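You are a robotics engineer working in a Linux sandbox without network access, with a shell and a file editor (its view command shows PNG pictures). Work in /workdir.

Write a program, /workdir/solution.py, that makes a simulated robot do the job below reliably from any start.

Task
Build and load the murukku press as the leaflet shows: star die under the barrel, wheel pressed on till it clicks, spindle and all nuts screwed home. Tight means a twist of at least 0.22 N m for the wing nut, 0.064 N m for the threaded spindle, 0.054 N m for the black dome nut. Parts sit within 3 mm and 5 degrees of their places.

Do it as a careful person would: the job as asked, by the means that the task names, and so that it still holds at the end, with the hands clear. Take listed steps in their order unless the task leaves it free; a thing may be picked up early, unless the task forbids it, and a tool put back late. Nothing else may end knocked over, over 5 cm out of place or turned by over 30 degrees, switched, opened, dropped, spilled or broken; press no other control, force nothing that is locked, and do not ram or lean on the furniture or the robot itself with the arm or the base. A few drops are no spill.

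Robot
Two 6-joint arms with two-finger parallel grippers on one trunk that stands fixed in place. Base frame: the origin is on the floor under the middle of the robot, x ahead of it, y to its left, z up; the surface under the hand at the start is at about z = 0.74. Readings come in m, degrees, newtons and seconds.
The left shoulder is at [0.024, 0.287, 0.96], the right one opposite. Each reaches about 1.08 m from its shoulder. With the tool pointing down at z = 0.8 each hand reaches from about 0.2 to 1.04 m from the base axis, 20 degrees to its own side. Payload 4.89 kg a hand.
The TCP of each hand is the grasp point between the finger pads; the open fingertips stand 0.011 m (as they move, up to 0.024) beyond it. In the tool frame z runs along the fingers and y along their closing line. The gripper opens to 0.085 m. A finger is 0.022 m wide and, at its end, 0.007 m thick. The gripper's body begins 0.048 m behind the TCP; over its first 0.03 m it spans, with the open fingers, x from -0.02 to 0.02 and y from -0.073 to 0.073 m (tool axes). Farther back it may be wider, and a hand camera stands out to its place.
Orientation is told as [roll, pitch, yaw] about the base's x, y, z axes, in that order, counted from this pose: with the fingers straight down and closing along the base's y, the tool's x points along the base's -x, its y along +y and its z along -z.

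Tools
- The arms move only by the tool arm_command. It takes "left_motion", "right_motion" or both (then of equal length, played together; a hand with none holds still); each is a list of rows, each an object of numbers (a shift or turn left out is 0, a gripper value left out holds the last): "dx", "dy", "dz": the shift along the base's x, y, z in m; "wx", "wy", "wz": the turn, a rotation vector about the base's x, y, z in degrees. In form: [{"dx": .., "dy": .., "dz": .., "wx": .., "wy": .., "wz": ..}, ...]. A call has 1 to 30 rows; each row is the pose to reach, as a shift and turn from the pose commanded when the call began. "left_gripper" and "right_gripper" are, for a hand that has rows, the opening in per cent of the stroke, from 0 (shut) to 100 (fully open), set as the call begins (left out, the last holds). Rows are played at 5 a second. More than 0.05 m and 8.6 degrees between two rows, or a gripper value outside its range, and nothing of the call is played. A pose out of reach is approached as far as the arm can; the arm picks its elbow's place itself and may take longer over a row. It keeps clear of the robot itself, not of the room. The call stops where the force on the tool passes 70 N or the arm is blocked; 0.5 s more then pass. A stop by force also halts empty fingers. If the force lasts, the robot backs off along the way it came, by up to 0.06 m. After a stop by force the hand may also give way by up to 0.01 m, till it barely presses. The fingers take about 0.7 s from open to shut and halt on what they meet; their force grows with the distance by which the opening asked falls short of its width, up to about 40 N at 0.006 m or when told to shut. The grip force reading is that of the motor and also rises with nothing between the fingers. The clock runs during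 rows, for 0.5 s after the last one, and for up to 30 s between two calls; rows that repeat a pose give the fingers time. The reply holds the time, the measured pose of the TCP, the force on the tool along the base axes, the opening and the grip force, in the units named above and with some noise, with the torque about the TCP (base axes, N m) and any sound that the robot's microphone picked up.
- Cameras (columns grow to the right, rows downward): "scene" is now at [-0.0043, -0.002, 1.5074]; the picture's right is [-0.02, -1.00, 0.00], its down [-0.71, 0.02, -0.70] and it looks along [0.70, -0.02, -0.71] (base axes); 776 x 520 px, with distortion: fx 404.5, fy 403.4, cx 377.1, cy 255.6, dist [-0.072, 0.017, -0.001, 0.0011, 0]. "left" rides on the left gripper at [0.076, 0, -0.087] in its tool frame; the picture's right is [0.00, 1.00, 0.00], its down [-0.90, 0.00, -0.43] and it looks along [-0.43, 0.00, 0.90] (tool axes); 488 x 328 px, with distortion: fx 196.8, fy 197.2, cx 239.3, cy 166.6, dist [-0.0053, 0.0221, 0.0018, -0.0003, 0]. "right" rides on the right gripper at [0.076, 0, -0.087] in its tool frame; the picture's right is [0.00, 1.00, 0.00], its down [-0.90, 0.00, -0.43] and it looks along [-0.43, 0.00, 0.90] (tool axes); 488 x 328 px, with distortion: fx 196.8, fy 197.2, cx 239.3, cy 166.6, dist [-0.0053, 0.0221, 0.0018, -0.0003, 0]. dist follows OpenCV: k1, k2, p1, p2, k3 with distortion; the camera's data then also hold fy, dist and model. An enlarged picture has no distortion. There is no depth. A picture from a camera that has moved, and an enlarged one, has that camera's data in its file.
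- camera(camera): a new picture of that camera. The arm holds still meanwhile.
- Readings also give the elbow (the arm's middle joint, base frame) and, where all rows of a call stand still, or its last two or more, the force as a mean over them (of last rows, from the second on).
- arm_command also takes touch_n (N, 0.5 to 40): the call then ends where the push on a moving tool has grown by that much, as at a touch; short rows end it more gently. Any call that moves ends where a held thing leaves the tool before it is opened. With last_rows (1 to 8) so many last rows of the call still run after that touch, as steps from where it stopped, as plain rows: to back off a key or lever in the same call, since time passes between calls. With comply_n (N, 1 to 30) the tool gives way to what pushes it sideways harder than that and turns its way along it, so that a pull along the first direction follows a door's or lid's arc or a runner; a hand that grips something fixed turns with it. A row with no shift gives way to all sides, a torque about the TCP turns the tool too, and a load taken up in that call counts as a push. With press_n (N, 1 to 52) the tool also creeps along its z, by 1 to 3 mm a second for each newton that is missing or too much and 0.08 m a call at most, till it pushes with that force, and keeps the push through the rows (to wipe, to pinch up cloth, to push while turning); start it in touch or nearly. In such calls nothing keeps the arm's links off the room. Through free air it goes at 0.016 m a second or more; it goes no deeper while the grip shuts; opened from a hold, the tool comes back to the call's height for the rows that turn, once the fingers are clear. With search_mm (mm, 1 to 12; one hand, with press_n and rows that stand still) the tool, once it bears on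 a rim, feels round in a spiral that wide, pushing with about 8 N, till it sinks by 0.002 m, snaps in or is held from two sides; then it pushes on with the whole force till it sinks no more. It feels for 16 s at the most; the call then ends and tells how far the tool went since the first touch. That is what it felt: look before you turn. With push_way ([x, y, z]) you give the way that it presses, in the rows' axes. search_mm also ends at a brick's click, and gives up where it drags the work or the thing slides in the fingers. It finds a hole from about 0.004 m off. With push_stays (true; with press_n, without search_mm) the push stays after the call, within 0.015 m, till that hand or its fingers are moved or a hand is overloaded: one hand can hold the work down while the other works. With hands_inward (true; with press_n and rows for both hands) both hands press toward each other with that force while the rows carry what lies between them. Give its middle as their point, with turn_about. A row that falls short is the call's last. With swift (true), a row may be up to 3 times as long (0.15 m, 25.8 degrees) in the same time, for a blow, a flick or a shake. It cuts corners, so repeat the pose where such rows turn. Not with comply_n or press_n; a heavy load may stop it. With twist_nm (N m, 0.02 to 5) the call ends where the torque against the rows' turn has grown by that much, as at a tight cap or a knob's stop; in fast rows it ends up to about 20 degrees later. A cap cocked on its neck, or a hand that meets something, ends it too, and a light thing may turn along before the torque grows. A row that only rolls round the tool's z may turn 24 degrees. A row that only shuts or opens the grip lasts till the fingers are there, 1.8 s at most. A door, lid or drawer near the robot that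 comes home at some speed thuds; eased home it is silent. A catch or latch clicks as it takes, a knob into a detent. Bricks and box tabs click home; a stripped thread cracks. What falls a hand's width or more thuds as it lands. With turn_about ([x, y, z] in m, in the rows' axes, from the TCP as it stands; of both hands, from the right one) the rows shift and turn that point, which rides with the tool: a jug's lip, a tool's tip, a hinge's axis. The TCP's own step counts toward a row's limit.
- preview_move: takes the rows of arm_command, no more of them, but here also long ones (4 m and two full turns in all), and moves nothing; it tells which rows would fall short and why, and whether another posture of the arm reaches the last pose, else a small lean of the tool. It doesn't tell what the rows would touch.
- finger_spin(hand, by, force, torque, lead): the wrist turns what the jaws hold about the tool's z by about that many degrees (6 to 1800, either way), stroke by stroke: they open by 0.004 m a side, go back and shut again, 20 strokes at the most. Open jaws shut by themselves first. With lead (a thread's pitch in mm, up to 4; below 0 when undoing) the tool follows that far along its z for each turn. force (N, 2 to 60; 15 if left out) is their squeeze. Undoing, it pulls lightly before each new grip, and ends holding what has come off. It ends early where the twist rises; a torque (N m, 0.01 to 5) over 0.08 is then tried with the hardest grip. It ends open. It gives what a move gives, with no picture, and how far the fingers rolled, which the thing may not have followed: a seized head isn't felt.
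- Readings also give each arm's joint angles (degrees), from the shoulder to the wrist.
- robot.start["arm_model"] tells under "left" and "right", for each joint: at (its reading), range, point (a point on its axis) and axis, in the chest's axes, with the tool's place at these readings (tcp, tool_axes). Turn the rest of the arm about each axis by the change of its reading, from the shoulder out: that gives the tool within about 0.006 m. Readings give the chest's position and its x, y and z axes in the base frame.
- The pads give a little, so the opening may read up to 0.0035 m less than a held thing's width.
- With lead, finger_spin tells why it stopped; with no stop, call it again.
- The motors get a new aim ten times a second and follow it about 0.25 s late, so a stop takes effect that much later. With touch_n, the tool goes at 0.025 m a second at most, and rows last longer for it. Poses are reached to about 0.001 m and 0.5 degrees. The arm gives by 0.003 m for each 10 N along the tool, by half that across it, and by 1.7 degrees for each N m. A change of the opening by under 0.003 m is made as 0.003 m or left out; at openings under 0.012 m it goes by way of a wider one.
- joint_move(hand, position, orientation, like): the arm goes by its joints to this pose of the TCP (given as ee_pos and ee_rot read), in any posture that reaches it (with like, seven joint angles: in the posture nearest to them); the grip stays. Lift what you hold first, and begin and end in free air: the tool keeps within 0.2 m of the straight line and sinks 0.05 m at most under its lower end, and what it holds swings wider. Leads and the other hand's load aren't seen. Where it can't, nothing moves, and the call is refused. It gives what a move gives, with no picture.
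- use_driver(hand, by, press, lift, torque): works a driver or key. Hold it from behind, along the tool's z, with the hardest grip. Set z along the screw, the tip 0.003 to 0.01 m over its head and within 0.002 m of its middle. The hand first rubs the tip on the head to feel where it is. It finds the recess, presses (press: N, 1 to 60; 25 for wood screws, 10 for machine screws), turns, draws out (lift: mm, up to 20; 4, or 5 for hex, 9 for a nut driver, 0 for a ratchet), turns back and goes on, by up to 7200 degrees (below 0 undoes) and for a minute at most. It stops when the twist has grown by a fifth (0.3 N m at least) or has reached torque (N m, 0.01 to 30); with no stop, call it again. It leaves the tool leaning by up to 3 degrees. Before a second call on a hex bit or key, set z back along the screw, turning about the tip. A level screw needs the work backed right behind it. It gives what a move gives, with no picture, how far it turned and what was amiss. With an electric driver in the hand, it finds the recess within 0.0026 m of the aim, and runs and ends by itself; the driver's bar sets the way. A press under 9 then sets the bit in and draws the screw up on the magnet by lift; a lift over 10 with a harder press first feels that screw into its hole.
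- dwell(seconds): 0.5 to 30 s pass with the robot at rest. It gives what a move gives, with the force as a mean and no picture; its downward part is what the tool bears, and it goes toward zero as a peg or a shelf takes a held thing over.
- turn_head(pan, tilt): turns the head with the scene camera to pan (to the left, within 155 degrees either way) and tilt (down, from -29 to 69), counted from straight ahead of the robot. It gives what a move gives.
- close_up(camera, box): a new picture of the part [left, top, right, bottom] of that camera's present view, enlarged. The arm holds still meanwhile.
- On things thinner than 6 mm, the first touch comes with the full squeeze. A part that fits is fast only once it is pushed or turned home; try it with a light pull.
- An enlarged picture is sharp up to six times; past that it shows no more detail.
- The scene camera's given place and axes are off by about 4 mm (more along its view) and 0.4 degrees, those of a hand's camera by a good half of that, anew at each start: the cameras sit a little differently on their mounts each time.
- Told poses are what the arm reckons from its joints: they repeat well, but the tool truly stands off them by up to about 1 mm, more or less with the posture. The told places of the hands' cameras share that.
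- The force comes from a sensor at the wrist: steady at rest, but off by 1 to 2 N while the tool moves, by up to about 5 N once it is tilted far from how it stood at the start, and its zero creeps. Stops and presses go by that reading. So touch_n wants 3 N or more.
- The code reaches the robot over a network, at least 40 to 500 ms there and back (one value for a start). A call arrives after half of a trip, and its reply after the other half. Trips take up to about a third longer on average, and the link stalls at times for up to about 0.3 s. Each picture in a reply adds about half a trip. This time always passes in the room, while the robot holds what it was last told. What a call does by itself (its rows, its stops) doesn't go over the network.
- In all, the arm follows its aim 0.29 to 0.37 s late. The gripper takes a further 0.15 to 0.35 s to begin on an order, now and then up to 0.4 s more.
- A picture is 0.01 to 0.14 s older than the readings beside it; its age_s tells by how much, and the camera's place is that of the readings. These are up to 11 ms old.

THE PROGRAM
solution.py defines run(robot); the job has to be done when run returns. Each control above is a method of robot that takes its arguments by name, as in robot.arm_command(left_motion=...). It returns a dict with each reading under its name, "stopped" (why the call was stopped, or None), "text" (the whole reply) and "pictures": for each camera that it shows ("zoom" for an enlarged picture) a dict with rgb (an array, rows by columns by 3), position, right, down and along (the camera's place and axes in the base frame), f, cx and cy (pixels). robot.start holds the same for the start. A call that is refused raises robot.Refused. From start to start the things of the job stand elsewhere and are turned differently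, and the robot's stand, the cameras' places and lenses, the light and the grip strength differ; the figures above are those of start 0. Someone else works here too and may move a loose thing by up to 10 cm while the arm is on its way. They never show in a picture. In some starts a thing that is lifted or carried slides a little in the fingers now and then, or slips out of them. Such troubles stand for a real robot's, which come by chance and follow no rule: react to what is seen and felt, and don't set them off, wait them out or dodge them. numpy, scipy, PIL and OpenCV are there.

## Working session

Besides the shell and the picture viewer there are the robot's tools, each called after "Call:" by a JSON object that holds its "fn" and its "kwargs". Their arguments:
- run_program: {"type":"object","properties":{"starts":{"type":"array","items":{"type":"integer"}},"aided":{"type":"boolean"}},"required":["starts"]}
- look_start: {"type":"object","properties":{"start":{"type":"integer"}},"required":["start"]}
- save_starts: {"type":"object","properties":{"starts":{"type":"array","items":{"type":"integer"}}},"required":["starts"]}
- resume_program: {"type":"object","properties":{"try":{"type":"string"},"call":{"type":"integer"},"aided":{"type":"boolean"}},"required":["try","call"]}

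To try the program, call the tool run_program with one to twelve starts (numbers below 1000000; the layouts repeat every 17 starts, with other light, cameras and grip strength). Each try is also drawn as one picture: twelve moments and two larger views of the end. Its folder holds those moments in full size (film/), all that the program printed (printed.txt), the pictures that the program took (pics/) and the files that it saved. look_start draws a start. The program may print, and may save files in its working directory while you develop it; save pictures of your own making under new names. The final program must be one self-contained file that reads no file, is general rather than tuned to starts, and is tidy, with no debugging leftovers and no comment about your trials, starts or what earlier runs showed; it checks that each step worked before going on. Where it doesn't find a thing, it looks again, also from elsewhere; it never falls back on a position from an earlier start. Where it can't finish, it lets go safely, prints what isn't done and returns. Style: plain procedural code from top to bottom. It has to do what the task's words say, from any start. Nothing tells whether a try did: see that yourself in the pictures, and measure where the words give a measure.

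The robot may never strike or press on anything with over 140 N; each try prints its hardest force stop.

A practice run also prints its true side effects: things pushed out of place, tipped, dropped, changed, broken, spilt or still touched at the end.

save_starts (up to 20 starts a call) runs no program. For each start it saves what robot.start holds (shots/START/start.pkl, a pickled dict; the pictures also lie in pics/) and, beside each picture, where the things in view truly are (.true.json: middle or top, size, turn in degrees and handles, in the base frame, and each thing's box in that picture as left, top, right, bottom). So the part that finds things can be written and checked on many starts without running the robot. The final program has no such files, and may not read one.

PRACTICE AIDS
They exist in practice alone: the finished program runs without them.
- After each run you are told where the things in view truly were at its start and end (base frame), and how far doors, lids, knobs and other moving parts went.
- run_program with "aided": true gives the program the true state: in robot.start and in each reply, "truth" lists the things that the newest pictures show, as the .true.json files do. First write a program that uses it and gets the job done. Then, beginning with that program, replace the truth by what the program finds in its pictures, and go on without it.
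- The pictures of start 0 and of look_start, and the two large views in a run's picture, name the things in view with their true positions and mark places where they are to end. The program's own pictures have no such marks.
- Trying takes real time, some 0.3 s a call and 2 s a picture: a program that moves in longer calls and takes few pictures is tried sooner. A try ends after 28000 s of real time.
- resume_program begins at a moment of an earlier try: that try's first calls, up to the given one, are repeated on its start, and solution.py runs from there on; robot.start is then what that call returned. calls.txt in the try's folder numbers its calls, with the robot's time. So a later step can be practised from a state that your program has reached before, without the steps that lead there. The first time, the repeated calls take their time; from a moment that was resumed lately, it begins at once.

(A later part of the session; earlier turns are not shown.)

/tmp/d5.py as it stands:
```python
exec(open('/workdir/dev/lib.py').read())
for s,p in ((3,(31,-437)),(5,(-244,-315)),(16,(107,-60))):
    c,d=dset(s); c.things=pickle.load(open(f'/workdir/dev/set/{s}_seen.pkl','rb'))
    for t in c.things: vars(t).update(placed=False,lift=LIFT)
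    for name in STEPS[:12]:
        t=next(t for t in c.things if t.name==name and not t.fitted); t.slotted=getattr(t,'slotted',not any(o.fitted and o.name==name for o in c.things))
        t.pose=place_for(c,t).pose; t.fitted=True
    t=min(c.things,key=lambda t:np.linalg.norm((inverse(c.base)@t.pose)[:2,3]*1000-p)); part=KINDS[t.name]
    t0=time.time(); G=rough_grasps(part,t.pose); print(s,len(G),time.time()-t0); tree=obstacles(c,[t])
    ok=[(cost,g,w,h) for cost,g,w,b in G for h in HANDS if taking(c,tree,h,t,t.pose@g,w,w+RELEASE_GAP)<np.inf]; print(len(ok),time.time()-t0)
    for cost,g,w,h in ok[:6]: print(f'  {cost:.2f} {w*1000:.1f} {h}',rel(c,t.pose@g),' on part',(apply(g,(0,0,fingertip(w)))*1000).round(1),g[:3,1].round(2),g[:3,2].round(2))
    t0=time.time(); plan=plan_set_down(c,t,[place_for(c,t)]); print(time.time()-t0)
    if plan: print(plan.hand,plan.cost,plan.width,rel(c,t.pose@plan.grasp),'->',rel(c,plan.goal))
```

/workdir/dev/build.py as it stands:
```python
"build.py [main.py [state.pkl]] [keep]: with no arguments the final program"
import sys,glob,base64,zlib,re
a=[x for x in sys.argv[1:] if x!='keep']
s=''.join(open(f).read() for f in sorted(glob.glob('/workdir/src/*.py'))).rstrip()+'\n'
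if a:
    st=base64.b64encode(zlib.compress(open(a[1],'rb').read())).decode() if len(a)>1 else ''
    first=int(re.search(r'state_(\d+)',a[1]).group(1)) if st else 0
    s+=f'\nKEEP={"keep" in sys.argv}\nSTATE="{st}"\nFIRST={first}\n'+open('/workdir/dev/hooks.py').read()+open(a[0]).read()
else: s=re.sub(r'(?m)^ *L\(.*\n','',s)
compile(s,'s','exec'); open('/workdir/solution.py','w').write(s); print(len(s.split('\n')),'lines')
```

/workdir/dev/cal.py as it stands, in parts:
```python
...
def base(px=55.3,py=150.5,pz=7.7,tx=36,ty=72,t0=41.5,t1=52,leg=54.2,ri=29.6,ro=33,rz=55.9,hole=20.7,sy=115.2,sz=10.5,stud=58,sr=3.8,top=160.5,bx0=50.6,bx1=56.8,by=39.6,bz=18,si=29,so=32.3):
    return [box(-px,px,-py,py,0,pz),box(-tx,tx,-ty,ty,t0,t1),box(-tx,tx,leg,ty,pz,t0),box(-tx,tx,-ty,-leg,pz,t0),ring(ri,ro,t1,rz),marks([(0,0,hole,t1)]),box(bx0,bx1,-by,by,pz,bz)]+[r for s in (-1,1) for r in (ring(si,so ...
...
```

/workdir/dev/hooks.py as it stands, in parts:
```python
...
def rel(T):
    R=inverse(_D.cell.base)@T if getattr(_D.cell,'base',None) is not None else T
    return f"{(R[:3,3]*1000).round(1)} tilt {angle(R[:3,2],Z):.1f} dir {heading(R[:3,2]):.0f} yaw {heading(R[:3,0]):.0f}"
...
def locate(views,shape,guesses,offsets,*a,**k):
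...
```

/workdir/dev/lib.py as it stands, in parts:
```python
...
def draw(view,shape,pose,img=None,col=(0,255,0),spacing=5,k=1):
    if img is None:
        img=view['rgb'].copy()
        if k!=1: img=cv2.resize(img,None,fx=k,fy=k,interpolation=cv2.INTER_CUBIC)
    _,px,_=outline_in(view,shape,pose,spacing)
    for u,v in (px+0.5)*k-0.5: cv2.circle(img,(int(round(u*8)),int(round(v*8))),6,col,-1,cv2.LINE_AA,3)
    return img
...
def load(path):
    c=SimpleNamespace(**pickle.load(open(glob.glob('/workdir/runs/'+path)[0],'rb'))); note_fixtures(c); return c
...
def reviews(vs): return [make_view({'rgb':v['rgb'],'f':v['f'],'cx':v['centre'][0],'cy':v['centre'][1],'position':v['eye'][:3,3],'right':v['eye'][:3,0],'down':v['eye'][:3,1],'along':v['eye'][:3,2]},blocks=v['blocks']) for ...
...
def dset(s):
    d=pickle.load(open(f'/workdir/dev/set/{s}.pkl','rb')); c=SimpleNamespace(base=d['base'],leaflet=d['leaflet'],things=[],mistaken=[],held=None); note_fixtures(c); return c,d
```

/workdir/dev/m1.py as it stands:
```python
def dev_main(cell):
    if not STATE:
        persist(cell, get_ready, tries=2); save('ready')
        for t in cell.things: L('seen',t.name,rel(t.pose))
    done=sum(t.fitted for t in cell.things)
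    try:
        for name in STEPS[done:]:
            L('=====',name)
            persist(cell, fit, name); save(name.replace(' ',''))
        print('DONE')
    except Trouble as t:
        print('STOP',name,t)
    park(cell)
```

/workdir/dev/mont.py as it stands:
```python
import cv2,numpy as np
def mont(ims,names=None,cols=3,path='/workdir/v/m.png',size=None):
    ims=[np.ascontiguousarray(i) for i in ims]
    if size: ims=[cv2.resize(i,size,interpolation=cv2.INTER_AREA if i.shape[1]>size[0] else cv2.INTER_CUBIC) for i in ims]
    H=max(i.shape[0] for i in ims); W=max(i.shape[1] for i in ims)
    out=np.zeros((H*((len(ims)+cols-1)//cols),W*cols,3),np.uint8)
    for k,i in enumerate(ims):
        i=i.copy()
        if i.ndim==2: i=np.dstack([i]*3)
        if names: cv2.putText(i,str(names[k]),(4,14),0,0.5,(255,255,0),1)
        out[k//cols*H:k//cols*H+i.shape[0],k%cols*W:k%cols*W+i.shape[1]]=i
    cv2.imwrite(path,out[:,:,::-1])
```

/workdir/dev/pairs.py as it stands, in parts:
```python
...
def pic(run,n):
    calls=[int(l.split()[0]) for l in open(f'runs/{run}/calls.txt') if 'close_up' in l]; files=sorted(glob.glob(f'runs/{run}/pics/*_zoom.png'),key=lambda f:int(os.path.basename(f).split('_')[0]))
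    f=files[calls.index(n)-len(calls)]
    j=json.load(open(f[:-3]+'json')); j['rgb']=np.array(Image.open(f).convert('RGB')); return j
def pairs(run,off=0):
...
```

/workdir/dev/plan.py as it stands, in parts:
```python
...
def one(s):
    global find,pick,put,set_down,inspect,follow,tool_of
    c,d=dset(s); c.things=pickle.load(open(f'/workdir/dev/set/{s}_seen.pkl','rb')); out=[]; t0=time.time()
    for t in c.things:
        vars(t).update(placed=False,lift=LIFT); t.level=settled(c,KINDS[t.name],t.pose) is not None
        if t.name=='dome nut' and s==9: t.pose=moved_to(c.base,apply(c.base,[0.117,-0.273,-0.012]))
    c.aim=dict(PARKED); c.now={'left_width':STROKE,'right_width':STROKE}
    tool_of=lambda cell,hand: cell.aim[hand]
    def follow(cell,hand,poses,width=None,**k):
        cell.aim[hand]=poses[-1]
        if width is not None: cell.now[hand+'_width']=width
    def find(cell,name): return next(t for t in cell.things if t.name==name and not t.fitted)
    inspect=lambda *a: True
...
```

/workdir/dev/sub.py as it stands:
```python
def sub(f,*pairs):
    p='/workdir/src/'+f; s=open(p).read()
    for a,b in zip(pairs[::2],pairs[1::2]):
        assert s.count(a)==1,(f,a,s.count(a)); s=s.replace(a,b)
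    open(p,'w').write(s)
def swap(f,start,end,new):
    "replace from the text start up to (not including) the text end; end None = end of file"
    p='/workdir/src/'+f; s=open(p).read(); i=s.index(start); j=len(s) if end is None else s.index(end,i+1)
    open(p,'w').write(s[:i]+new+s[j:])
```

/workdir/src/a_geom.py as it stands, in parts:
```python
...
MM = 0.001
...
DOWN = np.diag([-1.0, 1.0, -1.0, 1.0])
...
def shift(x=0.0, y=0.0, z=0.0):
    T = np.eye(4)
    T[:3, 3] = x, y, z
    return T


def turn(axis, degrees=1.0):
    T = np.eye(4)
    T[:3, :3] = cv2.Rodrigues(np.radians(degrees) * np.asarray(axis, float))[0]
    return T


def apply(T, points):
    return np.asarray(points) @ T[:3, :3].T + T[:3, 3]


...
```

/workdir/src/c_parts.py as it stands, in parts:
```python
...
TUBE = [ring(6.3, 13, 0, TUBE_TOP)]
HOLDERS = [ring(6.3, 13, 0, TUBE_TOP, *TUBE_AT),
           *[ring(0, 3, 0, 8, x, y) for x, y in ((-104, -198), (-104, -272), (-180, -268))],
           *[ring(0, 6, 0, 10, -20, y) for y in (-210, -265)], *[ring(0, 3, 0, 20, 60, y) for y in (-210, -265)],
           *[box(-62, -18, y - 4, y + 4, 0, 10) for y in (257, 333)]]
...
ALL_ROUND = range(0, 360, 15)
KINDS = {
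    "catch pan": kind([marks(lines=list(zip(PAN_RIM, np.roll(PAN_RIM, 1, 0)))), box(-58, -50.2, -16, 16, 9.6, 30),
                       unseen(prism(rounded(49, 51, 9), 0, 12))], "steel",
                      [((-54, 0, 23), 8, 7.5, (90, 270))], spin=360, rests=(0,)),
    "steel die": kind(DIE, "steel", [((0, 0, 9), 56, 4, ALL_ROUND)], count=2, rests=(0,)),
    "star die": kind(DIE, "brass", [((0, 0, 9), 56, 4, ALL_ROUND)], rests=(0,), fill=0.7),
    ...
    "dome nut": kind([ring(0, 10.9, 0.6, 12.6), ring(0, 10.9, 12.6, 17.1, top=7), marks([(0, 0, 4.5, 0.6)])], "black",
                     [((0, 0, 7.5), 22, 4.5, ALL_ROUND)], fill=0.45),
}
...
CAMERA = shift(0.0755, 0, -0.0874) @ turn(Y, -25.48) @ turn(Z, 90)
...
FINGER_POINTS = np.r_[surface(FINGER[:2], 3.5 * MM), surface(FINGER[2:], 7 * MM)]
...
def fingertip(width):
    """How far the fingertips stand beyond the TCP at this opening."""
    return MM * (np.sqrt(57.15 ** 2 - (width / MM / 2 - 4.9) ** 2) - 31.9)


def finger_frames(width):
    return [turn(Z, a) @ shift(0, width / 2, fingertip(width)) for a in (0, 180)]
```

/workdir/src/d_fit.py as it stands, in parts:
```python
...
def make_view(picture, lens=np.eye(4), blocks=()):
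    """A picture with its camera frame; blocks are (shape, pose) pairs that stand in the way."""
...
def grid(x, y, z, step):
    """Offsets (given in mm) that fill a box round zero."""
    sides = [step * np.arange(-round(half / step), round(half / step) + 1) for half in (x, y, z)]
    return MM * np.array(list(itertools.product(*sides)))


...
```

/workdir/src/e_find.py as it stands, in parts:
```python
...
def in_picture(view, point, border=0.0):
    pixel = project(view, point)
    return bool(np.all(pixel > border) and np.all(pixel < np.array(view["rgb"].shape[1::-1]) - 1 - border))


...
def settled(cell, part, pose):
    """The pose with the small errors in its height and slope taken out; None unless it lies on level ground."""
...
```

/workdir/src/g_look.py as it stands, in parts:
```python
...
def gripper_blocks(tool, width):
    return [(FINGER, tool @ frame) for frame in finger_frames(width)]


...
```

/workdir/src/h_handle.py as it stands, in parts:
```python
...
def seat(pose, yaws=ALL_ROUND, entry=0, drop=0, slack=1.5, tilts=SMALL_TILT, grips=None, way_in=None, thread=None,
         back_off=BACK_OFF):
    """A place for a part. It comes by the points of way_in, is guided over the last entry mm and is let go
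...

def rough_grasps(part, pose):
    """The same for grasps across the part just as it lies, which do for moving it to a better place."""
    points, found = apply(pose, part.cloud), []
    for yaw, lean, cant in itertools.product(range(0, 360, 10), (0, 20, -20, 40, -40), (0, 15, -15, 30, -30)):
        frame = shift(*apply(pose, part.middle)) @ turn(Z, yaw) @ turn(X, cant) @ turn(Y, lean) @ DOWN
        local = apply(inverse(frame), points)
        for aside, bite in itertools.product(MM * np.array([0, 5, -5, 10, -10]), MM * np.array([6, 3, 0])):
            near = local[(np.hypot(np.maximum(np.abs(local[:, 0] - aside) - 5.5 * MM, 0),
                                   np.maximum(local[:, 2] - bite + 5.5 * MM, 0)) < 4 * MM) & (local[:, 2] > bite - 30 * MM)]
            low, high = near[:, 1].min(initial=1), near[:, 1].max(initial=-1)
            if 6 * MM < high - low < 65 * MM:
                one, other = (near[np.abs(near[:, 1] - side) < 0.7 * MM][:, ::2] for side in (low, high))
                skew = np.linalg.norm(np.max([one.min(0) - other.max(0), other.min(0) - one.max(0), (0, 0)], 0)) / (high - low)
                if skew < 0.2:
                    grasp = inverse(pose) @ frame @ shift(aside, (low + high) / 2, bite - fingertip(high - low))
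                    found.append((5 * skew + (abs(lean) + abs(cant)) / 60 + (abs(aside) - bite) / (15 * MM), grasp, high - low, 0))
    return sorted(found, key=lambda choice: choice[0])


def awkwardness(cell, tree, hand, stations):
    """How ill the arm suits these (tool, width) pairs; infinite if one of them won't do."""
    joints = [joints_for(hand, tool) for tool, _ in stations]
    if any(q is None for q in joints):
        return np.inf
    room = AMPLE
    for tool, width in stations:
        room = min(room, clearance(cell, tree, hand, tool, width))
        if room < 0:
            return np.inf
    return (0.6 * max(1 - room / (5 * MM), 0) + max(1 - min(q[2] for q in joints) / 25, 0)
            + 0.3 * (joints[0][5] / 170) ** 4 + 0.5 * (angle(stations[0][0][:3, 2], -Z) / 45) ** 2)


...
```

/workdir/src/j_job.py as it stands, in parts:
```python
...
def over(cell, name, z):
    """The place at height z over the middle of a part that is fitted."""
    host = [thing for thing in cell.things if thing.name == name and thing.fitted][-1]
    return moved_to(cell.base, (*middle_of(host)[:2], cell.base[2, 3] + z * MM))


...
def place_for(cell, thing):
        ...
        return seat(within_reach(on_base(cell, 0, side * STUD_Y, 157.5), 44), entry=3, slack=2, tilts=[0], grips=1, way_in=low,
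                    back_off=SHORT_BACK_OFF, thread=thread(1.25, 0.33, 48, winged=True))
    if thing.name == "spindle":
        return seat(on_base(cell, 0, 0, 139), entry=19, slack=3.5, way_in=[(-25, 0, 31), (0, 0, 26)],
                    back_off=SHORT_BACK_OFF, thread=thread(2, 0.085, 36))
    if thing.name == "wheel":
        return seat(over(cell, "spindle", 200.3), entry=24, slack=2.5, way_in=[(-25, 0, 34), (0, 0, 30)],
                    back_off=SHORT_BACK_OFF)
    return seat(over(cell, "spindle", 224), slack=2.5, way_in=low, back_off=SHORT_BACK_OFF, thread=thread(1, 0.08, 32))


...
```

```bash
cd /workdir; python3 - <<'E'
exec(open('/workdir/dev/sub.py').read())
swap('h_handle.py','def rough_grasps(','def awkwardness(','''def pinch(points):
    """Where pads that end at z = 0 and close along y meet these points: the lowest and highest y, and how far
    from square they bear; None if that won't hold."""
    outside = np.hypot(np.maximum(np.abs(points[:, 0]) - 5.5 * MM, 0), np.maximum(points[:, 2] + 5.5 * MM, 0)) - 5.5 * MM
    near, wider = points[outside < -1.5 * MM], points[outside < 1.5 * MM]
    if not len(near) or not 6 * MM < np.ptp(near[:, 1]) < 65 * MM:
        return None
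    low, high = near[:, 1].min(), near[:, 1].max()
    one, other = (near[np.abs(near[:, 1] - side) < 0.4 * MM][:, ::2] for side in (low, high))
    skew = np.linalg.norm(np.max([one.min(0) - other.max(0), other.min(0) - one.max(0), (0, 0)], 0)) / (high - low)
    slope = max(low - wider[:, 1].min(), wider[:, 1].max() - high) / (3 * MM)
    return (low, high, skew + slope) if skew + slope < 0.3 else None


def rough_grasps(part, pose):
    """Grasps across the part just as it lies, which do for moving it to a better place."""
    points, found = apply(pose, part.cloud), []
    for yaw, lean, cant in itertools.product(range(0, 360, 10), (0, 20, -20, 40, -40), (0, 15, -15, 30, -30)):
        frame = shift(*apply(pose, part.middle)) @ turn(Z, yaw) @ turn(X, cant) @ turn(Y, lean) @ DOWN
        local = apply(inverse(frame), points)
        for aside, bite in itertools.product(MM * np.array([0, 5, -5, 10, -10]), MM * np.array([6, 3, 0])):
            if contact := pinch(local - (aside, 0, bite)):
                low, high, skew = contact
                grasp = inverse(pose) @ frame @ shift(aside, (low + high) / 2, bite - fingertip(high - low))
                found.append((6 * skew + (abs(lean) + abs(cant)) / 60 + (abs(aside) - bite) / (10 * MM), grasp, high - low, 0))
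    return sorted(found, key=lambda choice: choice[0])


''')
sub('c_parts.py','[((0, 0, 7.5), 22, 4.5, ALL_ROUND)], fill=0.45)','[((0, 0, z), 22, 4.5, ALL_ROUND) for z in (7.5, 4.5)], fill=0.45)')
sub('j_job.py','seat(over(cell, "spindle", 224), slack=2.5, way_in=low,','seat(over(cell, "spindle", 224), slack=2.5, grips=1, way_in=low,')
s=open('dev/plan.py').read()
s=s.replace("t.level=settled(c,KINDS[t.name],t.pose) is not None","p=settled(c,KINDS[t.name],t.pose); t.level=p is not None; t.pose=t.pose if p is None else p")
open('dev/plan.py','w').write(s)
E
(OMP_NUM_THREADS=1 python3 dev/plan.py 11 > /tmp/plan.txt 2>&1 &); OMP_NUM_THREADS=1 python3 /tmp/d5.py; sleep 20; cat /tmp/plan.txt
```

```text
3 2474 0.878868818283081
44 3.068209648132324
  1.14 31.4 right [  27.3 -438.9   21. ] tilt 165.0 dir 150 yaw -120  on part [5.5 1.6 7.8] [0.79 0.18 0.58] [-0.26  0.96  0.05]
  1.14 31.4 right [  27.3 -438.9   21. ] tilt 165.0 dir 150 yaw 60  on part [5.5 1.6 7.8] [-0.79 -0.18 -0.58] [-0.26  0.96  0.05]
  1.29 31.1 right [  25.5 -442.9   20.9] tilt 165.0 dir 160 yaw 70  on part [ 2.   0.4 11.9] [-0.69 -0.15 -0.71] [-0.29  0.95  0.08]
  1.29 31.1 right [  25.5 -442.9   20.9] tilt 165.0 dir 160 yaw -110  on part [ 2.   0.4 11.9] [0.69 0.15 0.71] [-0.29  0.95  0.08]
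  1.41 31.4 right [  26.7 -440.2   21.3] tilt 155.2 dir -155 yaw -114  on part [ 0.6 -1.9 15.6] [0.79 0.18 0.58] [-0.43  0.84  0.32]
  1.41 31.4 right [  26.7 -440.2   21.3] tilt 155.2 dir -155 yaw 66  on part [ 0.6 -1.9 15.6] [-0.79 -0.18 -0.58] [-0.43  0.84  0.32]
12.01441502571106
right 1.774371564264158 0.012475167173604751 [  30.1 -449.5   22. ] tilt 180.0 dir 129 yaw 110 -> [-147.5 -338.7    8.2] tilt 90.0 dir -140 yaw 130
5 2540 0.8592150211334229
141 4.6971964836120605
  0.47 35.5 left [-243.7 -301.2   20. ] tilt 165.1 dir -50 yaw -140  on part [ 1.5  0.  10.2] [0.97 0.03 0.22] [ 0.07 -0.98 -0.19]
  0.47 35.5 right [-243.7 -301.2   20. ] tilt 165.1 dir -50 yaw -140  on part [ 1.5  0.  10.2] [0.97 0.03 0.22] [ 0.07 -0.98 -0.19]
  0.47 35.5 left [-243.7 -301.2   20. ] tilt 165.1 dir -50 yaw 40  on part [ 1.5  0.  10.2] [-0.97 -0.03 -0.22] [ 0.07 -0.98 -0.19]
  0.47 35.5 right [-243.7 -301.2   20. ] tilt 165.1 dir -50 yaw 40  on part [ 1.5  0.  10.2] [-0.97 -0.03 -0.22] [ 0.07 -0.98 -0.19]
  0.50 31.6 left [-249.3 -307.3   15.6] tilt 179.9 dir 131 yaw 20  on part [ 9.7 -2.2  2.9] [-0.79 -0.19 -0.58] [ 0.32 -0.94 -0.12]
  0.50 31.6 right [-249.3 -307.3   15.6] tilt 179.9 dir 131 yaw 20  on part [ 9.7 -2.2  2.9] [-0.79 -0.19 -0.58] [ 0.32 -0.94 -0.12]
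17.147390365600586
right 1.2157847916859705 0.035540856869697324 [-243.7 -301.2   20. ] tilt 165.1 dir -50 yaw -140 -> [-177.5   98.7    8.5] tilt 90.0 dir 140 yaw -130
16 2542 0.8847761154174805
29 2.419002056121826
  0.57 35.4 right [102.9 -57.6  25. ] tilt 140.0 dir 80 yaw -100  on part [-0.7 -1.5 17.7] [ 0.95 -0.01  0.3 ] [-0.19 -0.77  0.61]
  0.57 35.4 right [102.9 -57.6  25. ] tilt 140.0 dir 80 yaw 80  on part [-0.7 -1.5 17.7] [-0.95  0.01 -0.3 ] [-0.19 -0.77  0.61]
  0.89 35.4 right [102.6 -59.5  27.3] tilt 140.0 dir 80 yaw -100  on part [-0.1  0.8 15.9] [ 0.95 -0.01  0.3 ] [-0.19 -0.77  0.61]
  0.89 35.4 right [102.6 -59.5  27.3] tilt 140.0 dir 80 yaw 80  on part [-0.1  0.8 15.9] [-0.95  0.01 -0.3 ] [-0.19 -0.77  0.61]
  1.56 34.5 right [103.6 -61.8  21.9] tilt 137.7 dir 87 yaw -122  on part [ 0.9 -4.  14.6] [0.86 0.25 0.45] [-0.12 -0.75  0.65]
  1.56 34.5 right [103.6 -61.8  21.9] tilt 137.7 dir 87 yaw 58  on part [ 0.9 -4.  14.6] [-0.86 -0.25 -0.45] [-0.12 -0.75  0.65]
9.75516152381897
right 2.467082510720425 0.03543771259560091 [102.6 -59.5  27.3] tilt 140.0 dir 80 yaw 80 -> [-177.5 -156.3    8.1] tilt 90.1 dir 140 yaw -130
```

```bash
cd /workdir; sleep 45; cat /tmp/plan.txt; python3 dev/build.py dev/m1.py
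```

```text
1914 lines
```

Call:
{"fn": "run_program", "kwargs": {"starts": [0,5,7]}}

```text
start 0: the program ran to its end; ended at 1218 s after 551 calls; force stops 0; side effects: none; picture: runs/027_start0/film.png
truly, at the start (base frame, m): catch pan middle [0.639, 0.227, 0.767], turned 93.0 degrees; brass star die middle [0.596, -0.018, 0.758], turned -88.0 degrees; spare steel die middle [0.699, 0.103, 0.758], turned 6.0 degrees; spare steel die middle [0.793, -0.435, 0.756], turned 137.0 degrees; brass barrel middle [0.775, 0.423, 0.783], turned -137.0 degrees; dough log middle [0.604, 0.371, 0.77], turned -42.0 degrees; piston middle [0.904, 0.127, 0.77], turned -93.0 degrees; green bridge bar middle [0.765, 0.295, 0.773], turned -90.0 degrees; pillar sleeve middle [0.865, -0.21, 0.794], turned -90.0 degrees; thick washer middle [0.785, -0.21, 0.763], turned -90.0 degrees; pillar sleeve middle [0.865, -0.265, 0.794], turned -90.0 degrees; thick washer middle [0.785, -0.265, 0.763], turned -90.0 degrees; wing nut middle [0.601, -0.318, 0.76], turned 54.0 degrees; wing nut middle [0.718, -0.395, 0.76], turned -171.0 degrees; threaded spindle middle [0.856, -0.307, 0.763], turned -17.0 degrees; red hand wheel middle [0.597, -0.182, 0.761], turned -10.0 degrees
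truly, at the end (base frame, m): catch pan middle [0.801, 0.0, 0.775], turned -90.0 degrees; brass star die middle [0.806, -0.001, 0.81], turned -91.0 degrees; spare steel die middle [0.805, 0.115, 0.766], turned 90.0 degrees; spare steel die middle [0.805, -0.116, 0.766], turned 163.0 degrees; brass barrel middle [0.806, -0.001, 0.838], turned -113.0 degrees; dough log middle [0.807, -0.002, 0.825], turned -39.0 degrees; piston middle [0.807, -0.001, 0.861], turned -93.0 degrees; green bridge bar middle [0.805, 0.0, 0.899], turned -90.0 degrees; pillar sleeve middle [0.805, 0.058, 0.846], turned -90.0 degrees; thick washer middle [0.805, 0.058, 0.901], turned -91.0 degrees; pillar sleeve middle [0.805, -0.058, 0.846], turned -88.0 degrees; thick washer middle [0.805, -0.058, 0.901], turned -81.0 degrees; wing nut middle [0.805, -0.059, 0.912], turned 150.0 degrees; wing nut middle [0.805, 0.057, 0.912], turned -29.0 degrees; threaded spindle middle [0.856, -0.307, 0.764], turned -16.0 degrees; red hand wheel middle [0.597, -0.182, 0.761], turned -10.0 degrees
STOP spindle the fingers met something on their way to the spindle

start 5: the program ran to its end; ended at 1093 s after 366 calls; force stops 0; side effects: none; picture: runs/027_start5/film.png
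truly, at the start (base frame, m): catch pan middle [0.655, 0.491, 0.765], turned 71.0 degrees; brass star die middle [0.579, 0.323, 0.758], turned 16.0 degrees; spare steel die middle [0.642, 0.012, 0.758], turned -2.0 degrees; spare steel die middle [0.596, -0.337, 0.758], turned 138.0 degrees; brass barrel middle [0.884, 0.254, 0.783], turned -109.0 degrees; dough log middle [0.657, 0.205, 0.77], turned 130.0 degrees; piston middle [0.864, 0.339, 0.77], turned -120.0 degrees; green bridge bar middle [0.765, 0.345, 0.773], turned -90.0 degrees; pillar sleeve middle [0.865, -0.16, 0.794], turned -90.0 degrees; thick washer middle [0.785, -0.16, 0.763], turned -90.0 degrees; pillar sleeve middle [0.865, -0.215, 0.794], turned -90.0 degrees; thick washer middle [0.785, -0.215, 0.763], turned -90.0 degrees; wing nut middle [0.904, -0.224, 0.76], turned -113.0 degrees; wing nut middle [0.566, -0.257, 0.75], turned 140.0 degrees; threaded spindle middle [0.895, -0.103, 0.763], turned -87.0 degrees; red hand wheel middle [0.717, -0.322, 0.761], turned 29.0 degrees
truly, at the end (base frame, m): catch pan middle [0.801, 0.051, 0.775], turned -90.0 degrees; brass star die middle [0.579, 0.323, 0.758], turned 15.0 degrees; spare steel die middle [0.811, 0.159, 0.769], turned 90.0 degrees; spare steel die middle [0.805, -0.065, 0.766], turned 138.0 degrees; brass barrel middle [0.884, 0.254, 0.783], turned -109.0 degrees; dough log middle [0.657, 0.205, 0.77], turned 130.0 degrees; piston middle [0.864, 0.339, 0.77], turned -120.0 degrees; green bridge bar middle [0.765, 0.345, 0.773], turned -90.0 degrees; pillar sleeve middle [0.865, -0.16, 0.794], turned -90.0 degrees; thick washer middle [0.785, -0.16, 0.763], turned -90.0 degrees; pillar sleeve middle [0.865, -0.215, 0.794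], turned -90.0 degrees; thick washer middle [0.785, -0.215, 0.763], turned -90.0 degrees; wing nut middle [0.904, -0.224, 0.76], turned -113.0 degrees; wing nut middle [0.566, -0.257, 0.75], turned 140.0 degrees; threaded spindle middle [0.895, -0.103, 0.763], turned -87.0 degrees; red hand wheel middle [0.717, -0.322, 0.761], turned 29.0 degrees
STOP steel die the steel die isn't to be found

start 7: the program ran to its end; ended at 1649 s after 660 calls; force stops 0; side effects: none; picture: runs/027_start7/film.png
truly, at the start (base frame, m): catch pan middle [0.699, 0.433, 0.767], turned 127.0 degrees; brass star die middle [0.701, 0.023, 0.758], turned -141.0 degrees; spare steel die middle [0.677, 0.24, 0.758], turned -105.0 degrees; spare steel die middle [0.885, -0.437, 0.756], turned -6.0 degrees; brass barrel middle [0.92, 0.401, 0.783], turned -153.0 degrees; dough log middle [0.842, 0.428, 0.77], turned 172.0 degrees; piston middle [0.915, 0.294, 0.77], turned 48.0 degrees; green bridge bar middle [0.815, 0.295, 0.773], turned -90.0 degrees; pillar sleeve middle [0.915, -0.21, 0.794], turned -90.0 degrees; thick washer middle [0.835, -0.21, 0.763], turned -90.0 degrees; pillar sleeve middle [0.915, -0.265, 0.794], turned -90.0 degrees; thick washer middle [0.835, -0.265, 0.763], turned -90.0 degrees; wing nut middle [0.733, -0.046, 0.76], turned -177.0 degrees; wing nut middle [0.641, -0.229, 0.76], turned -23.0 degrees; threaded spindle middle [0.979, -0.407, 0.756], turned 16.0 degrees; red hand wheel middle [0.681, -0.441, 0.758], turned 63.0 degrees
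truly, at the end (base frame, m): catch pan middle [0.851, -0.001, 0.775], turned -89.0 degrees; brass star die middle [0.855, -0.001, 0.81], turned -142.0 degrees; spare steel die middle [0.856, 0.115, 0.766], turned -90.0 degrees; spare steel die middle [0.855, -0.118, 0.766], turned -19.0 degrees; brass barrel middle [0.855, -0.001, 0.838], turned -153.0 degrees; dough log middle [0.857, 0.0, 0.825], turned 124.0 degrees; piston middle [0.856, -0.001, 0.861], turned 49.0 degrees; green bridge bar middle [0.856, -0.001, 0.899], turned -90.0 degrees; pillar sleeve middle [0.855, 0.057, 0.846], turned -94.0 degrees; thick washer middle [0.856, 0.057, 0.901], turned -85.0 degrees; pillar sleeve middle [0.855, -0.06, 0.846], turned -93.0 degrees; thick washer middle [0.855, -0.06, 0.901], turned -95.0 degrees; wing nut middle [0.855, 0.057, 0.912], turned -62.0 degrees; wing nut middle [0.855, -0.059, 0.912], turned 131.0 degrees; threaded spindle middle [0.856, -0.001, 0.928], turned -47.0 degrees; red hand wheel middle [0.856, -0.001, 0.961], turned 164.0 degrees
DONE
```

```bash
cd /workdir; cat /tmp/plan.txt; cat dev/lg; for s in 0 5 7; do echo == $s; W=200 dev/lg 027_start$s | grep -E "TROUBLE|seated\?|failed" | cut -c1-130 | sed 's/seated? //' ; done
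```

```text
11 2422s >wing :r4.4/44-45 | >wing :r4.7/38-50 | >spind:r2.5/38-48 | spind:l2.3/63-20 sp320 anew l0 sp330 | wheel:r0.0/0-0 | 
   !!dome nut: there is no way to take the dome nut (1162s) | 
   !!dome nut: there is no way to take the dome nut (1199s) | [-213.354  -471.729     2.6791] tilt 178 dir -124

#!/bin/bash
# lg run [from-pattern]
f=$(ls -d /workdir/runs/$1*|head -1)/log.txt
grep -v '^    [a-z~^]\|^  *[~^]*$' $f | sed -n "/${2:-.}/,\$p" | sed 's/  */ /g' | cut -c1-${W:-230}
== 0
[66|145s] catch pan share 0.61 colour 0.64 [ 0.16 0.21 -0.67] 1.1
[86|186s] steel die share 0.73 colour 0.00 [-0.11 0.11 0.74] 0.2
[107|230s] steel die share 0.67 colour 0.00 [ 0.29 0.02 -0.45] 0.3
[118|254s] TROUBLE the arm was stopped on its way (stopped in row 4 (right hand): the held thing left the tool; the commanded pose
[141|304s] star die share 0.68 colour 0.63 [ 0.3 0.08 -0.35] 0.3
[153|329s] TROUBLE the barrel has slid in the fingers
[180|380s] barrel share 0.75 colour 0.90 [ 2.07 -1.61 -1.27] 0.8
[202|422s] dough share 0.90 colour 0.00 [ 0.4 -0.43 -1.63] 0.1
[223|455s] piston share 0.60 colour 0.00 [ 0.12 -0.03 0.05] 0.1
[245|504s] sleeve share 0.67 colour 0.72 [ 0.3 0.05 -0.94] 0.1
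[266|542s] sleeve share 0.74 colour 0.61 [ 0.78 -0.09 -1.21] 0.2
[288|586s] bridge share 0.74 colour 0.85 [-0.02 0.19 -0.16] 0.0
[309|631s] washer share 0.57 colour 0.00 [ 0.79 -0.2 -0.36] 0.4
[317|646s] TROUBLE the fingers don't hold the washer
[339|684s] washer share 0.67 colour 0.00 [ 0.8 -0.22 -1.08] 0.7
[425|896s] wing nut share 0.72 colour 0.84 [ 0.51 -0.87 0.03] 0.9
[504|1086s] wing nut share 0.74 colour 0.75 [ 0.84 -0.24 -0.63] 0.3
[513|1109s] TROUBLE the fingers met something on their way to the spindle
[522|1134s] TROUBLE the fingers met something on their way to the spindle
[531|1159s] TROUBLE the fingers met something on their way to the spindle
[540|1185s] TROUBLE the fingers met something on their way to the spindle
[549|1211s] TROUBLE the fingers met something on their way to the spindle
== 5
[65|155s] catch pan share 0.65 colour 0.81 [ 0.69 0.48 -2.97] 1.4
[77|188s] TROUBLE the arm was stopped on its way (stopped in row 5 (left hand): the held thing left the tool; the commanded pose i
[104|243s] steel die share 0.67 colour 0.00 [0.22 0.32 0.41] 0.6
[156|380s] TROUBLE the steel die isn't to be found
[208|549s] TROUBLE the steel die isn't to be found
[260|716s] TROUBLE the steel die isn't to be found
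[312|884s] TROUBLE the steel die isn't to be found
[364|1056s] TROUBLE the steel die isn't to be found
== 7
[65|144s] catch pan share 0.69 colour 0.64 [ 1.86 0.52 -1.28] 1.2
[85|179s] steel die share 0.72 colour 0.00 [ 0.8 0.91 -0.09] 0.1
[106|221s] steel die share 0.63 colour 0.00 [ 0.18 -0.72 0.47] 0.2
[126|262s] star die share 0.66 colour 0.00 [-0. 0.32 0.3 ] 0.5
[147|307s] barrel share 0.74 colour 0.89 [ 0.8 0.09 -1.05] 0.2
[158|329s] TROUBLE the arm was stopped on its way (stopped in row 8 (left hand): the held thing left the tool; the commanded pose 
[199|408s] dough share 0.88 colour 0.00 [ 0.34 1.3 -1.47] 1.5
[220|444s] piston share 0.61 colour 0.00 [ 0.34 0.28 -0.62] 0.3
[242|498s] sleeve share 0.68 colour 0.64 [0.14 0.5 0.04] 0.3
[263|539s] sleeve share 0.67 colour 0.94 [ 0.29 -0.16 -0.85] 0.2
[286|584s] bridge share 0.75 colour 0.78 [ 0.99 -0.08 -1.18] 0.0
[308|638s] washer share 0.64 colour 0.00 [0.65 0.09 0.25] 1.1
[328|673s] washer share 0.70 colour 0.00 [ 0.43 -0.5 -0.09] 2.6
[408|873s] wing nut share 0.68 colour 0.92 [ 0.44 0.13 -0.39] 0.5
[491|1075s] wing nut share 0.62 colour 0.92 [ 0.68 0.3 -0.2 ] 1.8
[572|1351s] spindle share 0.39 colour 0.96 [ 0.09 -2.1 1.53] 1.3
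[598|1411s] wheel share 0.76 colour 0.65 [-0.08 0.74 -0.45] 0.4
[658|1643s] dome nut share 0.63 colour 0.00 [ 0.51 -0.31 0.43] 0.7
```

```bash
cd /workdir; for s in 0 5 7; do echo == $s; W=210 dev/lg 027_start$s | grep -E -B4 "TROUBLE the (arm was|fingers don|barrel)" | grep -E "plan|> arm|slid" | cut -c1-200; done; W=200 dev/lg 027_start0 "===== spindle" | head -12;  W=200 dev/lg 027_start5 | sed -n '/^\[69/,/^\[130/p' | grep -E "plan|locate" | head
```

```text
== 0
[114|245s] > arm r 12 {'touch_n': 5} [-208.3 -18. 25.5] [-0.4 -0.1 60.1] F [0.2 0.1 0.8] T [-0.04 0.02 0.02] w 69.2 0.0 
[115|248s] > arm r 1 {'gripper': 0.0} [-208.4 -17.9 25.7] [-0.4 -0.2 60.1] F [0.4 0. 0.7] T [-0.04 0.05 0.02] w 55.5 39.3 
[118|252s] > arm r 15 {} [-208.4 -18.3 147. ] [-0.6 0. 60.1] F [ 0.1 0. -0.1] T [-0.03 0.02 0.01] w 0.0 6.8 stopped in row 4 (right hand): the held thing left the tool
[148|316s] > arm l 12 {'touch_n': 5} [-29.5 422.5 61.6] [ 0.2 0.1 -44.9] F [-0.5 0. 0.5] T [ 0.01 -0.08 0. ] w 62.8 0.0 
[149|319s] > arm l 1 {'gripper': 0.0} [-29.7 422.3 61.5] [ -0.1 0.3 -44.9] F [-0.4 0.3 0.5] T [-0.04 -0.07 0.02] w 49.2 39.6 
[153|329s] slid 4.2 0.59 0.30
[153|329s] TROUBLE the barrel has slid in the fingers
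[313|635s] plan right 0.72 [ -21.1 -264.9 32.7] tilt 179.1 dir -25 yaw -180 -> [ 0. -58. 171.2] tilt 180.0 dir 90 yaw -180
[316|642s] > arm r 12 {'touch_n': 5} [ -20.4 -264.8 33.7] [-0.5 -0.9 0.3] F [0.1 0. 0.7] T [-0.01 0.02 0.01] w 33.5 0.0 
[317|645s] > arm r 1 {'gripper': 0.0} [ -19.6 -266.5 38.6] [-0.8 -0.9 0.1] F [-0.3 -5.4 9.9] T [-0.09 0.09 0.02] w 0.0 29.7 
== 5
[72|170s] > arm l 12 {'touch_n': 5} [-161.9 -38.9 25.9] [ 0. 0. -47.3] F [-0.1 -0.1 0.4] T [ 0.03 -0.01 0.01] w 69.0 0.0 
[73|174s] > arm l 1 {'gripper': 0.0} [-162. -39. 26.1] [ -0.1 0. -47.3] F [0.2 0.2 2.6] T [-0.02 0.07 0.01] w 55.4 35.2 
[77|186s] > arm l 5 {} [ 1.1 115.5 72.1] [-0.1 0.1 44.9] F [-0.2 0. 0.3] T [-0.01 -0.03 0.01] w 44.9 0.3 stopped in row 5 (left hand): the held thing left the tool
== 7
[154|320s] > arm l 12 {'touch_n': 5} [-13.5 429.6 42.5] [ 1. -5.2 -29.9] F [-0.6 -0.1 1.8] T [ 0.04 -0.09 0.01] w 52.4 0.0 
[155|323s] > arm l 1 {'gripper': 38.058} [-13.5 429.8 43.2] [ 1. -5.2 -29.9] F [-0.7 -0.3 3.4] T [ 0.04 -0.08 0.01] w 33.5 3.7 
[158|327s] > arm l 20 {} [-11. 346.7 224.9] [ 1.1 -5.1 -29.9] F [0.4 0.5 0.8] T [-0.04 0.09 -0.03] w 32.5 0.0 heard: thud stopped in row 8 (left hand): the held thing left the tool
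[504|1086s] ===== spindle
[508|1092s] locate inspect spindle [ 85.9 -276. 6.4] tilt 83.6 dir -138 yaw -48 share 0.56 moved 37.7mm 48.4deg 5.4s
[508|1092s] locate inspect spindle [ 86.1 -276.4 5. ] tilt 82.8 dir -138 yaw -48 share 0.55 moved 1.0mm 0.3deg 0.1s
[508|1092s] plan right 2.52 [ 24.6 -331.1 21.9] tilt 117.2 dir 42 yaw 42 -> [ -6.5 -1.7 222.8] tilt 160.0 dir 15 yaw -165
[510|1104s] locate pick spindle [ 85.9 -274.9 4.6] tilt 82.8 dir -138 yaw -48 share 0.54 moved 1.5mm 0.5deg 0.1s
[511|1104s] > arm r 12 {'touch_n': 5} [ 11.1 -343.2 33. ] [ 0.1 62.7 -137.6] F [1. 4.5 0. ] T [-0.16 0.06 -0.21] w 39.6 0.0 stopped in row 8 (right hand): TOUCH
[512|1107s] > arm r 9 {'touch_n': 5} [ 11.8 -342.2 32.7] [ 0. 62.7 -137.6] F [ 0.5 5.8 -0.1] T [-0.21 0.12 -0.21] w 39.2 0.1 stopped in row 3 (right hand): TOUCH
[513|1109s] TROUBLE the fingers met something on their way to the spindle
[517|1118s] locate inspect spindle [ 86.1 -276.1 5. ] tilt 83.0 dir -138 yaw -48 share 0.57 moved 38.5mm 48.3deg 4.7s
[517|1118s] locate inspect spindle [ 86.1 -276.3 4.7] tilt 82.8 dir -138 yaw -48 share 0.57 moved 0.5mm 0.1deg 0.1s
[517|1118s] plan right 2.54 [ 24.7 -331.1 21.7] tilt 117.2 dir 42 yaw 42 -> [ -6.5 -1.7 222.8] tilt 160.0 dir 15 yaw -165
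[519|1129s] locate pick spindle [ 85.8 -274.8 4.4] tilt 82.8 dir -138 yaw -48 share 0.53 moved 1.5mm 0.5deg 0.1s
[69|162s] locate inspect die [-162.3 -38.1 -0.8] tilt 1.7 dir -172 yaw 0 share 0.56 moved 1.0mm 1.6deg 0.3s
[69|162s] locate inspect die [-162.6 -38.3 0.1] tilt 0.1 dir -134 yaw 0 share 0.71 moved 0.4mm 0.0deg 0.1s
[69|162s] plan left 0.67 [-162.6 -38.4 25.3] tilt 179.9 dir 46 yaw 133 -> [ 0. 115.5 33.3] tilt 180.0 dir 91 yaw -135
[71|170s] locate pick die [-162.2 -38.8 -0.1] tilt 0.1 dir -139 yaw 88 share 0.64 moved 0.6mm 0.0deg 0.1s
[83|198s] locate inspect die [-152.3 -28.8 1.2] tilt 0.1 dir 92 yaw 88 share 0.01 moved 14.3mm 0.1deg 0.3s
[88|210s] locate inspect die [-208.4 -386.9 -0.2] tilt 0.1 dir 112 yaw 0 share 0.64 moved 1.0mm 0.1deg 0.2s
[88|210s] plan right 0.59 [-208.5 -386.8 25.1] tilt 179.9 dir -68 yaw -135 -> [ -0. -115.5 33.3] tilt 180.0 dir 91 yaw -135
[90|215s] locate pick die [-208.2 -386.9 -0.2] tilt 0.1 dir 113 yaw -15 share 0.64 moved 0.2mm 0.0deg 0.1s
[104|243s] locate seated die [ 0.2 -115.2 8.3] tilt 0.5 dir 66 yaw -15 share 0.67 moved 0.6mm 0.5deg 0.1s
[123|301s] locate inspect die [ 67. 289.9 -4.2] tilt 2.9 dir 14 yaw -0 share 0.10 moved 5.4mm 3.0deg 0.3s
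```

```bash
cd /workdir; grep seen runs/027_start0/log.txt | cut -c1-90 | tail -8; cat dev/fm.py; ls runs/027_start0/film; python3 - <<'E'
import cv2,glob,numpy as np
a=cv2.imread(sorted(glob.glob('/workdir/runs/027_start0/fit_0508*'))[0]); b=cv2.imread(sorted(glob.glob('/workdir/runs/027_start0/fit_0510*'))[0])
cv2.imwrite('/workdir/v/m.png',np.hstack([a,b]))
E
```

```text
[40|56s] seen steel die [ -14.3 -431.6   -2.4] tilt 21.4 dir -86 yaw 0
[40|56s] seen star die [-208.7  -18.3   -0.5] tilt 1.1 dir 89 yaw -0
[40|56s] seen barrel [-28.5 423.2  -0.8] tilt 0.1 dir -92 yaw -0
[40|56s] seen piston [ 96.3 127.1   3.2] tilt 0.8 dir -173 yaw -0
[40|56s] seen dough [-199.9  371.    -2.1] tilt 1.0 dir -68 yaw -0
[40|56s] seen wing nut [ -88.3 -405.5   10.6] tilt 91.1 dir 97 yaw -173
[40|56s] seen wing nut [-212.8 -312.4    7. ] tilt 88.7 dir -34 yaw 56
[40|56s] seen dome nut [-115.5 -110.8   -1.9] tilt 0.6 dir -12 yaw -0
"fm.py run pattern... : montage of fit pictures"
import sys,glob,cv2,numpy as np
sys.path.insert(0,'/workdir/dev'); from mont import mont
r=glob.glob(f'/workdir/runs/{sys.argv[1]}*')[0]; ims=[];names=[]
for p in sys.argv[2:]:
    for f in sorted(glob.glob(f'{r}/fit_*{p}*')+glob.glob(f'{r}/film/{p}*')+glob.glob(f'{r}/pics/{p}*png')):
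        im=cv2.imread(f)[:,:,::-1]
        if 'fit_' in f:
            for k in range(im.shape[1]//488): ims.append(im[:,k*488:k*488+488]); names.append(f.split('/')[-1][4:-4])
        else: ims.append(im); names.append(f.split('/')[-1])
mont(ims,names,cols=min(len(ims),3 if len(ims)<10 else 4),size=(488,327) if len(ims)<10 else (400,268)); print(len(ims))
00_0s.png
01_27s.png
02_100s.png
03_145s.png
04_218s.png
05_310s.png
06_396s.png
07_548s.png
08_754s.png
09_930s.png
10_1092s.png
11_1218s.png
```

View /workdir/v/m.png

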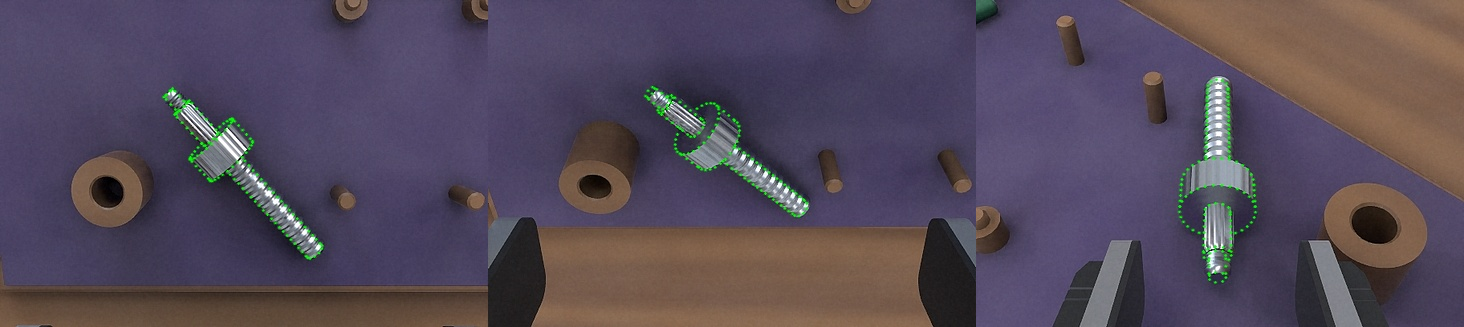

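```bash
cd /workdir; cat > /tmp/d2.py <<'E'
__name__='x'
exec(open('/workdir/dev/pairs.py').read())
c=load('027_start0/state_0504*'); ims=[]
for n in (506,508,510):
    v=make_view(pic('027_start0',n),c.lens['right']); im=draw(v,HOLDERS,c.base,k=2,spacing=3)
    tool=v['eye']@inverse(CAMERA@c.lens['right'])
    if n==510:
        for s,p in gripper_blocks(tool,0.0396): im=draw(v,s,p,im,(255,0,0),k=2,spacing=3)
    ims.append(im)
    print(rel(c,locate([v],TUBE,[c.base@shift(.06,-.365,0)],grid(5,5,0,1),spread=(3,3,0.1,0.1,0.1,0.1))[0]))
cv2.imwrite('v/m.png',np.hstack(ims[1:])[:,:,::-1])
T=shift(*(c.base[:3,3]+MM*np.array([11.8,-342.2,32.7]))); T[:3,:3]=Rotation.from_euler('xyz',[0,62.7,-137.6],degrees=True).as_matrix(); T=T@DOWN
tree=cKDTree(c.fixed)
for f in finger_frames(0.0392):
    P=apply(f,FINGER_POINTS); d,i=tree.query(apply(T,P)); k=d.argmin(); print(d[k]*1000,P[k]*1000,apply(inverse(c.base),c.fixed[i[k]])*1000,apply(inverse(T),c.fixed[i[k]])*1000)
E
OMP_NUM_THREADS=1 python3 /tmp/d2.py
```

```text
[  54.7 -364.5   -0. ] tilt 0.0 dir 41 yaw -0
[  53.4 -363.8   -0. ] tilt 0.0 dir 72 yaw -0
[  54.5 -365.2   -0. ] tilt 0.0 dir 138 yaw -0
5.555563285115738 [ 4.8    32.1    16.8271] [  49.154 -357.914   29.   ] [ 5.7395 37.5343 17.4977]
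43.749980317068555 [ -8.     -32.1     16.8271] [ -17.     -270.1962   10.    ] [ -6.7826 -71.8607  35.0388]
```

```bash
cd /workdir; cat > /tmp/d6.py <<'E'
exec(open('/workdir/dev/lib.py').read())
for s in (1,2,3,5,6,9,11,14,16):
    c,d=dset(s); V=reviews(d['survey']); out=[]
    for h in HOLDERS[:8]:
        p=apply(c.base,[*h['ring'][:2],0]); vs=[v for v in V if in_picture(v,p,20)]
        pose,_,sh=locate(vs,[h],[c.base],grid(8,8,0,1),spread=(3,3,0.1,0.01,0.01,0.01)); out.append(f'{((pose-c.base)[:2,3]*1000).round().astype(int)}{sh:.1f}')
    print(s,*out)
E
OMP_NUM_THREADS=1 python3 /tmp/d6.py
```

```text
1 [-6  0]0.6 [ 4 -2]0.7 [ 4 -2]0.7 [ 5 -2]0.7 [3 1]0.6 [3 0]0.6 [ 2 -6]0.3 [ 2 -6]0.4
2 [-7  0]0.6 [ 4 -1]0.8 [ 3 -3]0.8 [ 4 -2]0.8 [2 1]0.6 [3 1]0.6 [ 7 -8]0.4 [-1 -5]0.4
3 [-7 -2]0.6 [ 3 -2]0.7 [ 3 -4]0.8 [ 4 -3]0.7 [2 0]0.6 [4 1]0.6 [-1  4]0.4 [ 0 -7]0.4
5 [-7  0]0.6 [ 3 -2]0.8 [ 3 -2]0.7 [ 4 -3]0.7 [2 1]0.6 [2 0]0.6 [ 8 -8]0.3 [ 1 -6]0.3
6 [-8  0]0.6 [ 4 -2]0.8 [ 3 -2]0.8 [ 4 -1]0.8 [4 3]0.6 [3 1]0.5 [ 1 -5]0.3 [ 0 -5]0.3
9 [-6  1]0.6 [ 3 -2]0.8 [ 3 -2]0.8 [ 5 -2]0.7 [2 1]0.5 [3 1]0.5 [-1  5]0.3 [0 5]0.3
11 [-7 -1]0.6 [ 4 -2]0.7 [ 3 -3]0.7 [ 4 -2]0.6 [2 1]0.5 [4 2]0.6 [ 8 -7]0.4 [ 7 -8]0.4
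14 [-8 -1]0.6 [ 3 -1]0.7 [ 3 -2]0.7 [ 4 -1]0.7 [2 2]0.6 [2 1]0.5 [ 8 -7]0.3 [ 7 -8]0.4
16 [-7  0]0.6 [ 4 -2]0.8 [ 4 -3]0.8 [ 5 -2]0.7 [4 2]0.6 [3 0]0.6 [ 8 -8]0.3 [ 0 -6]0.4
```

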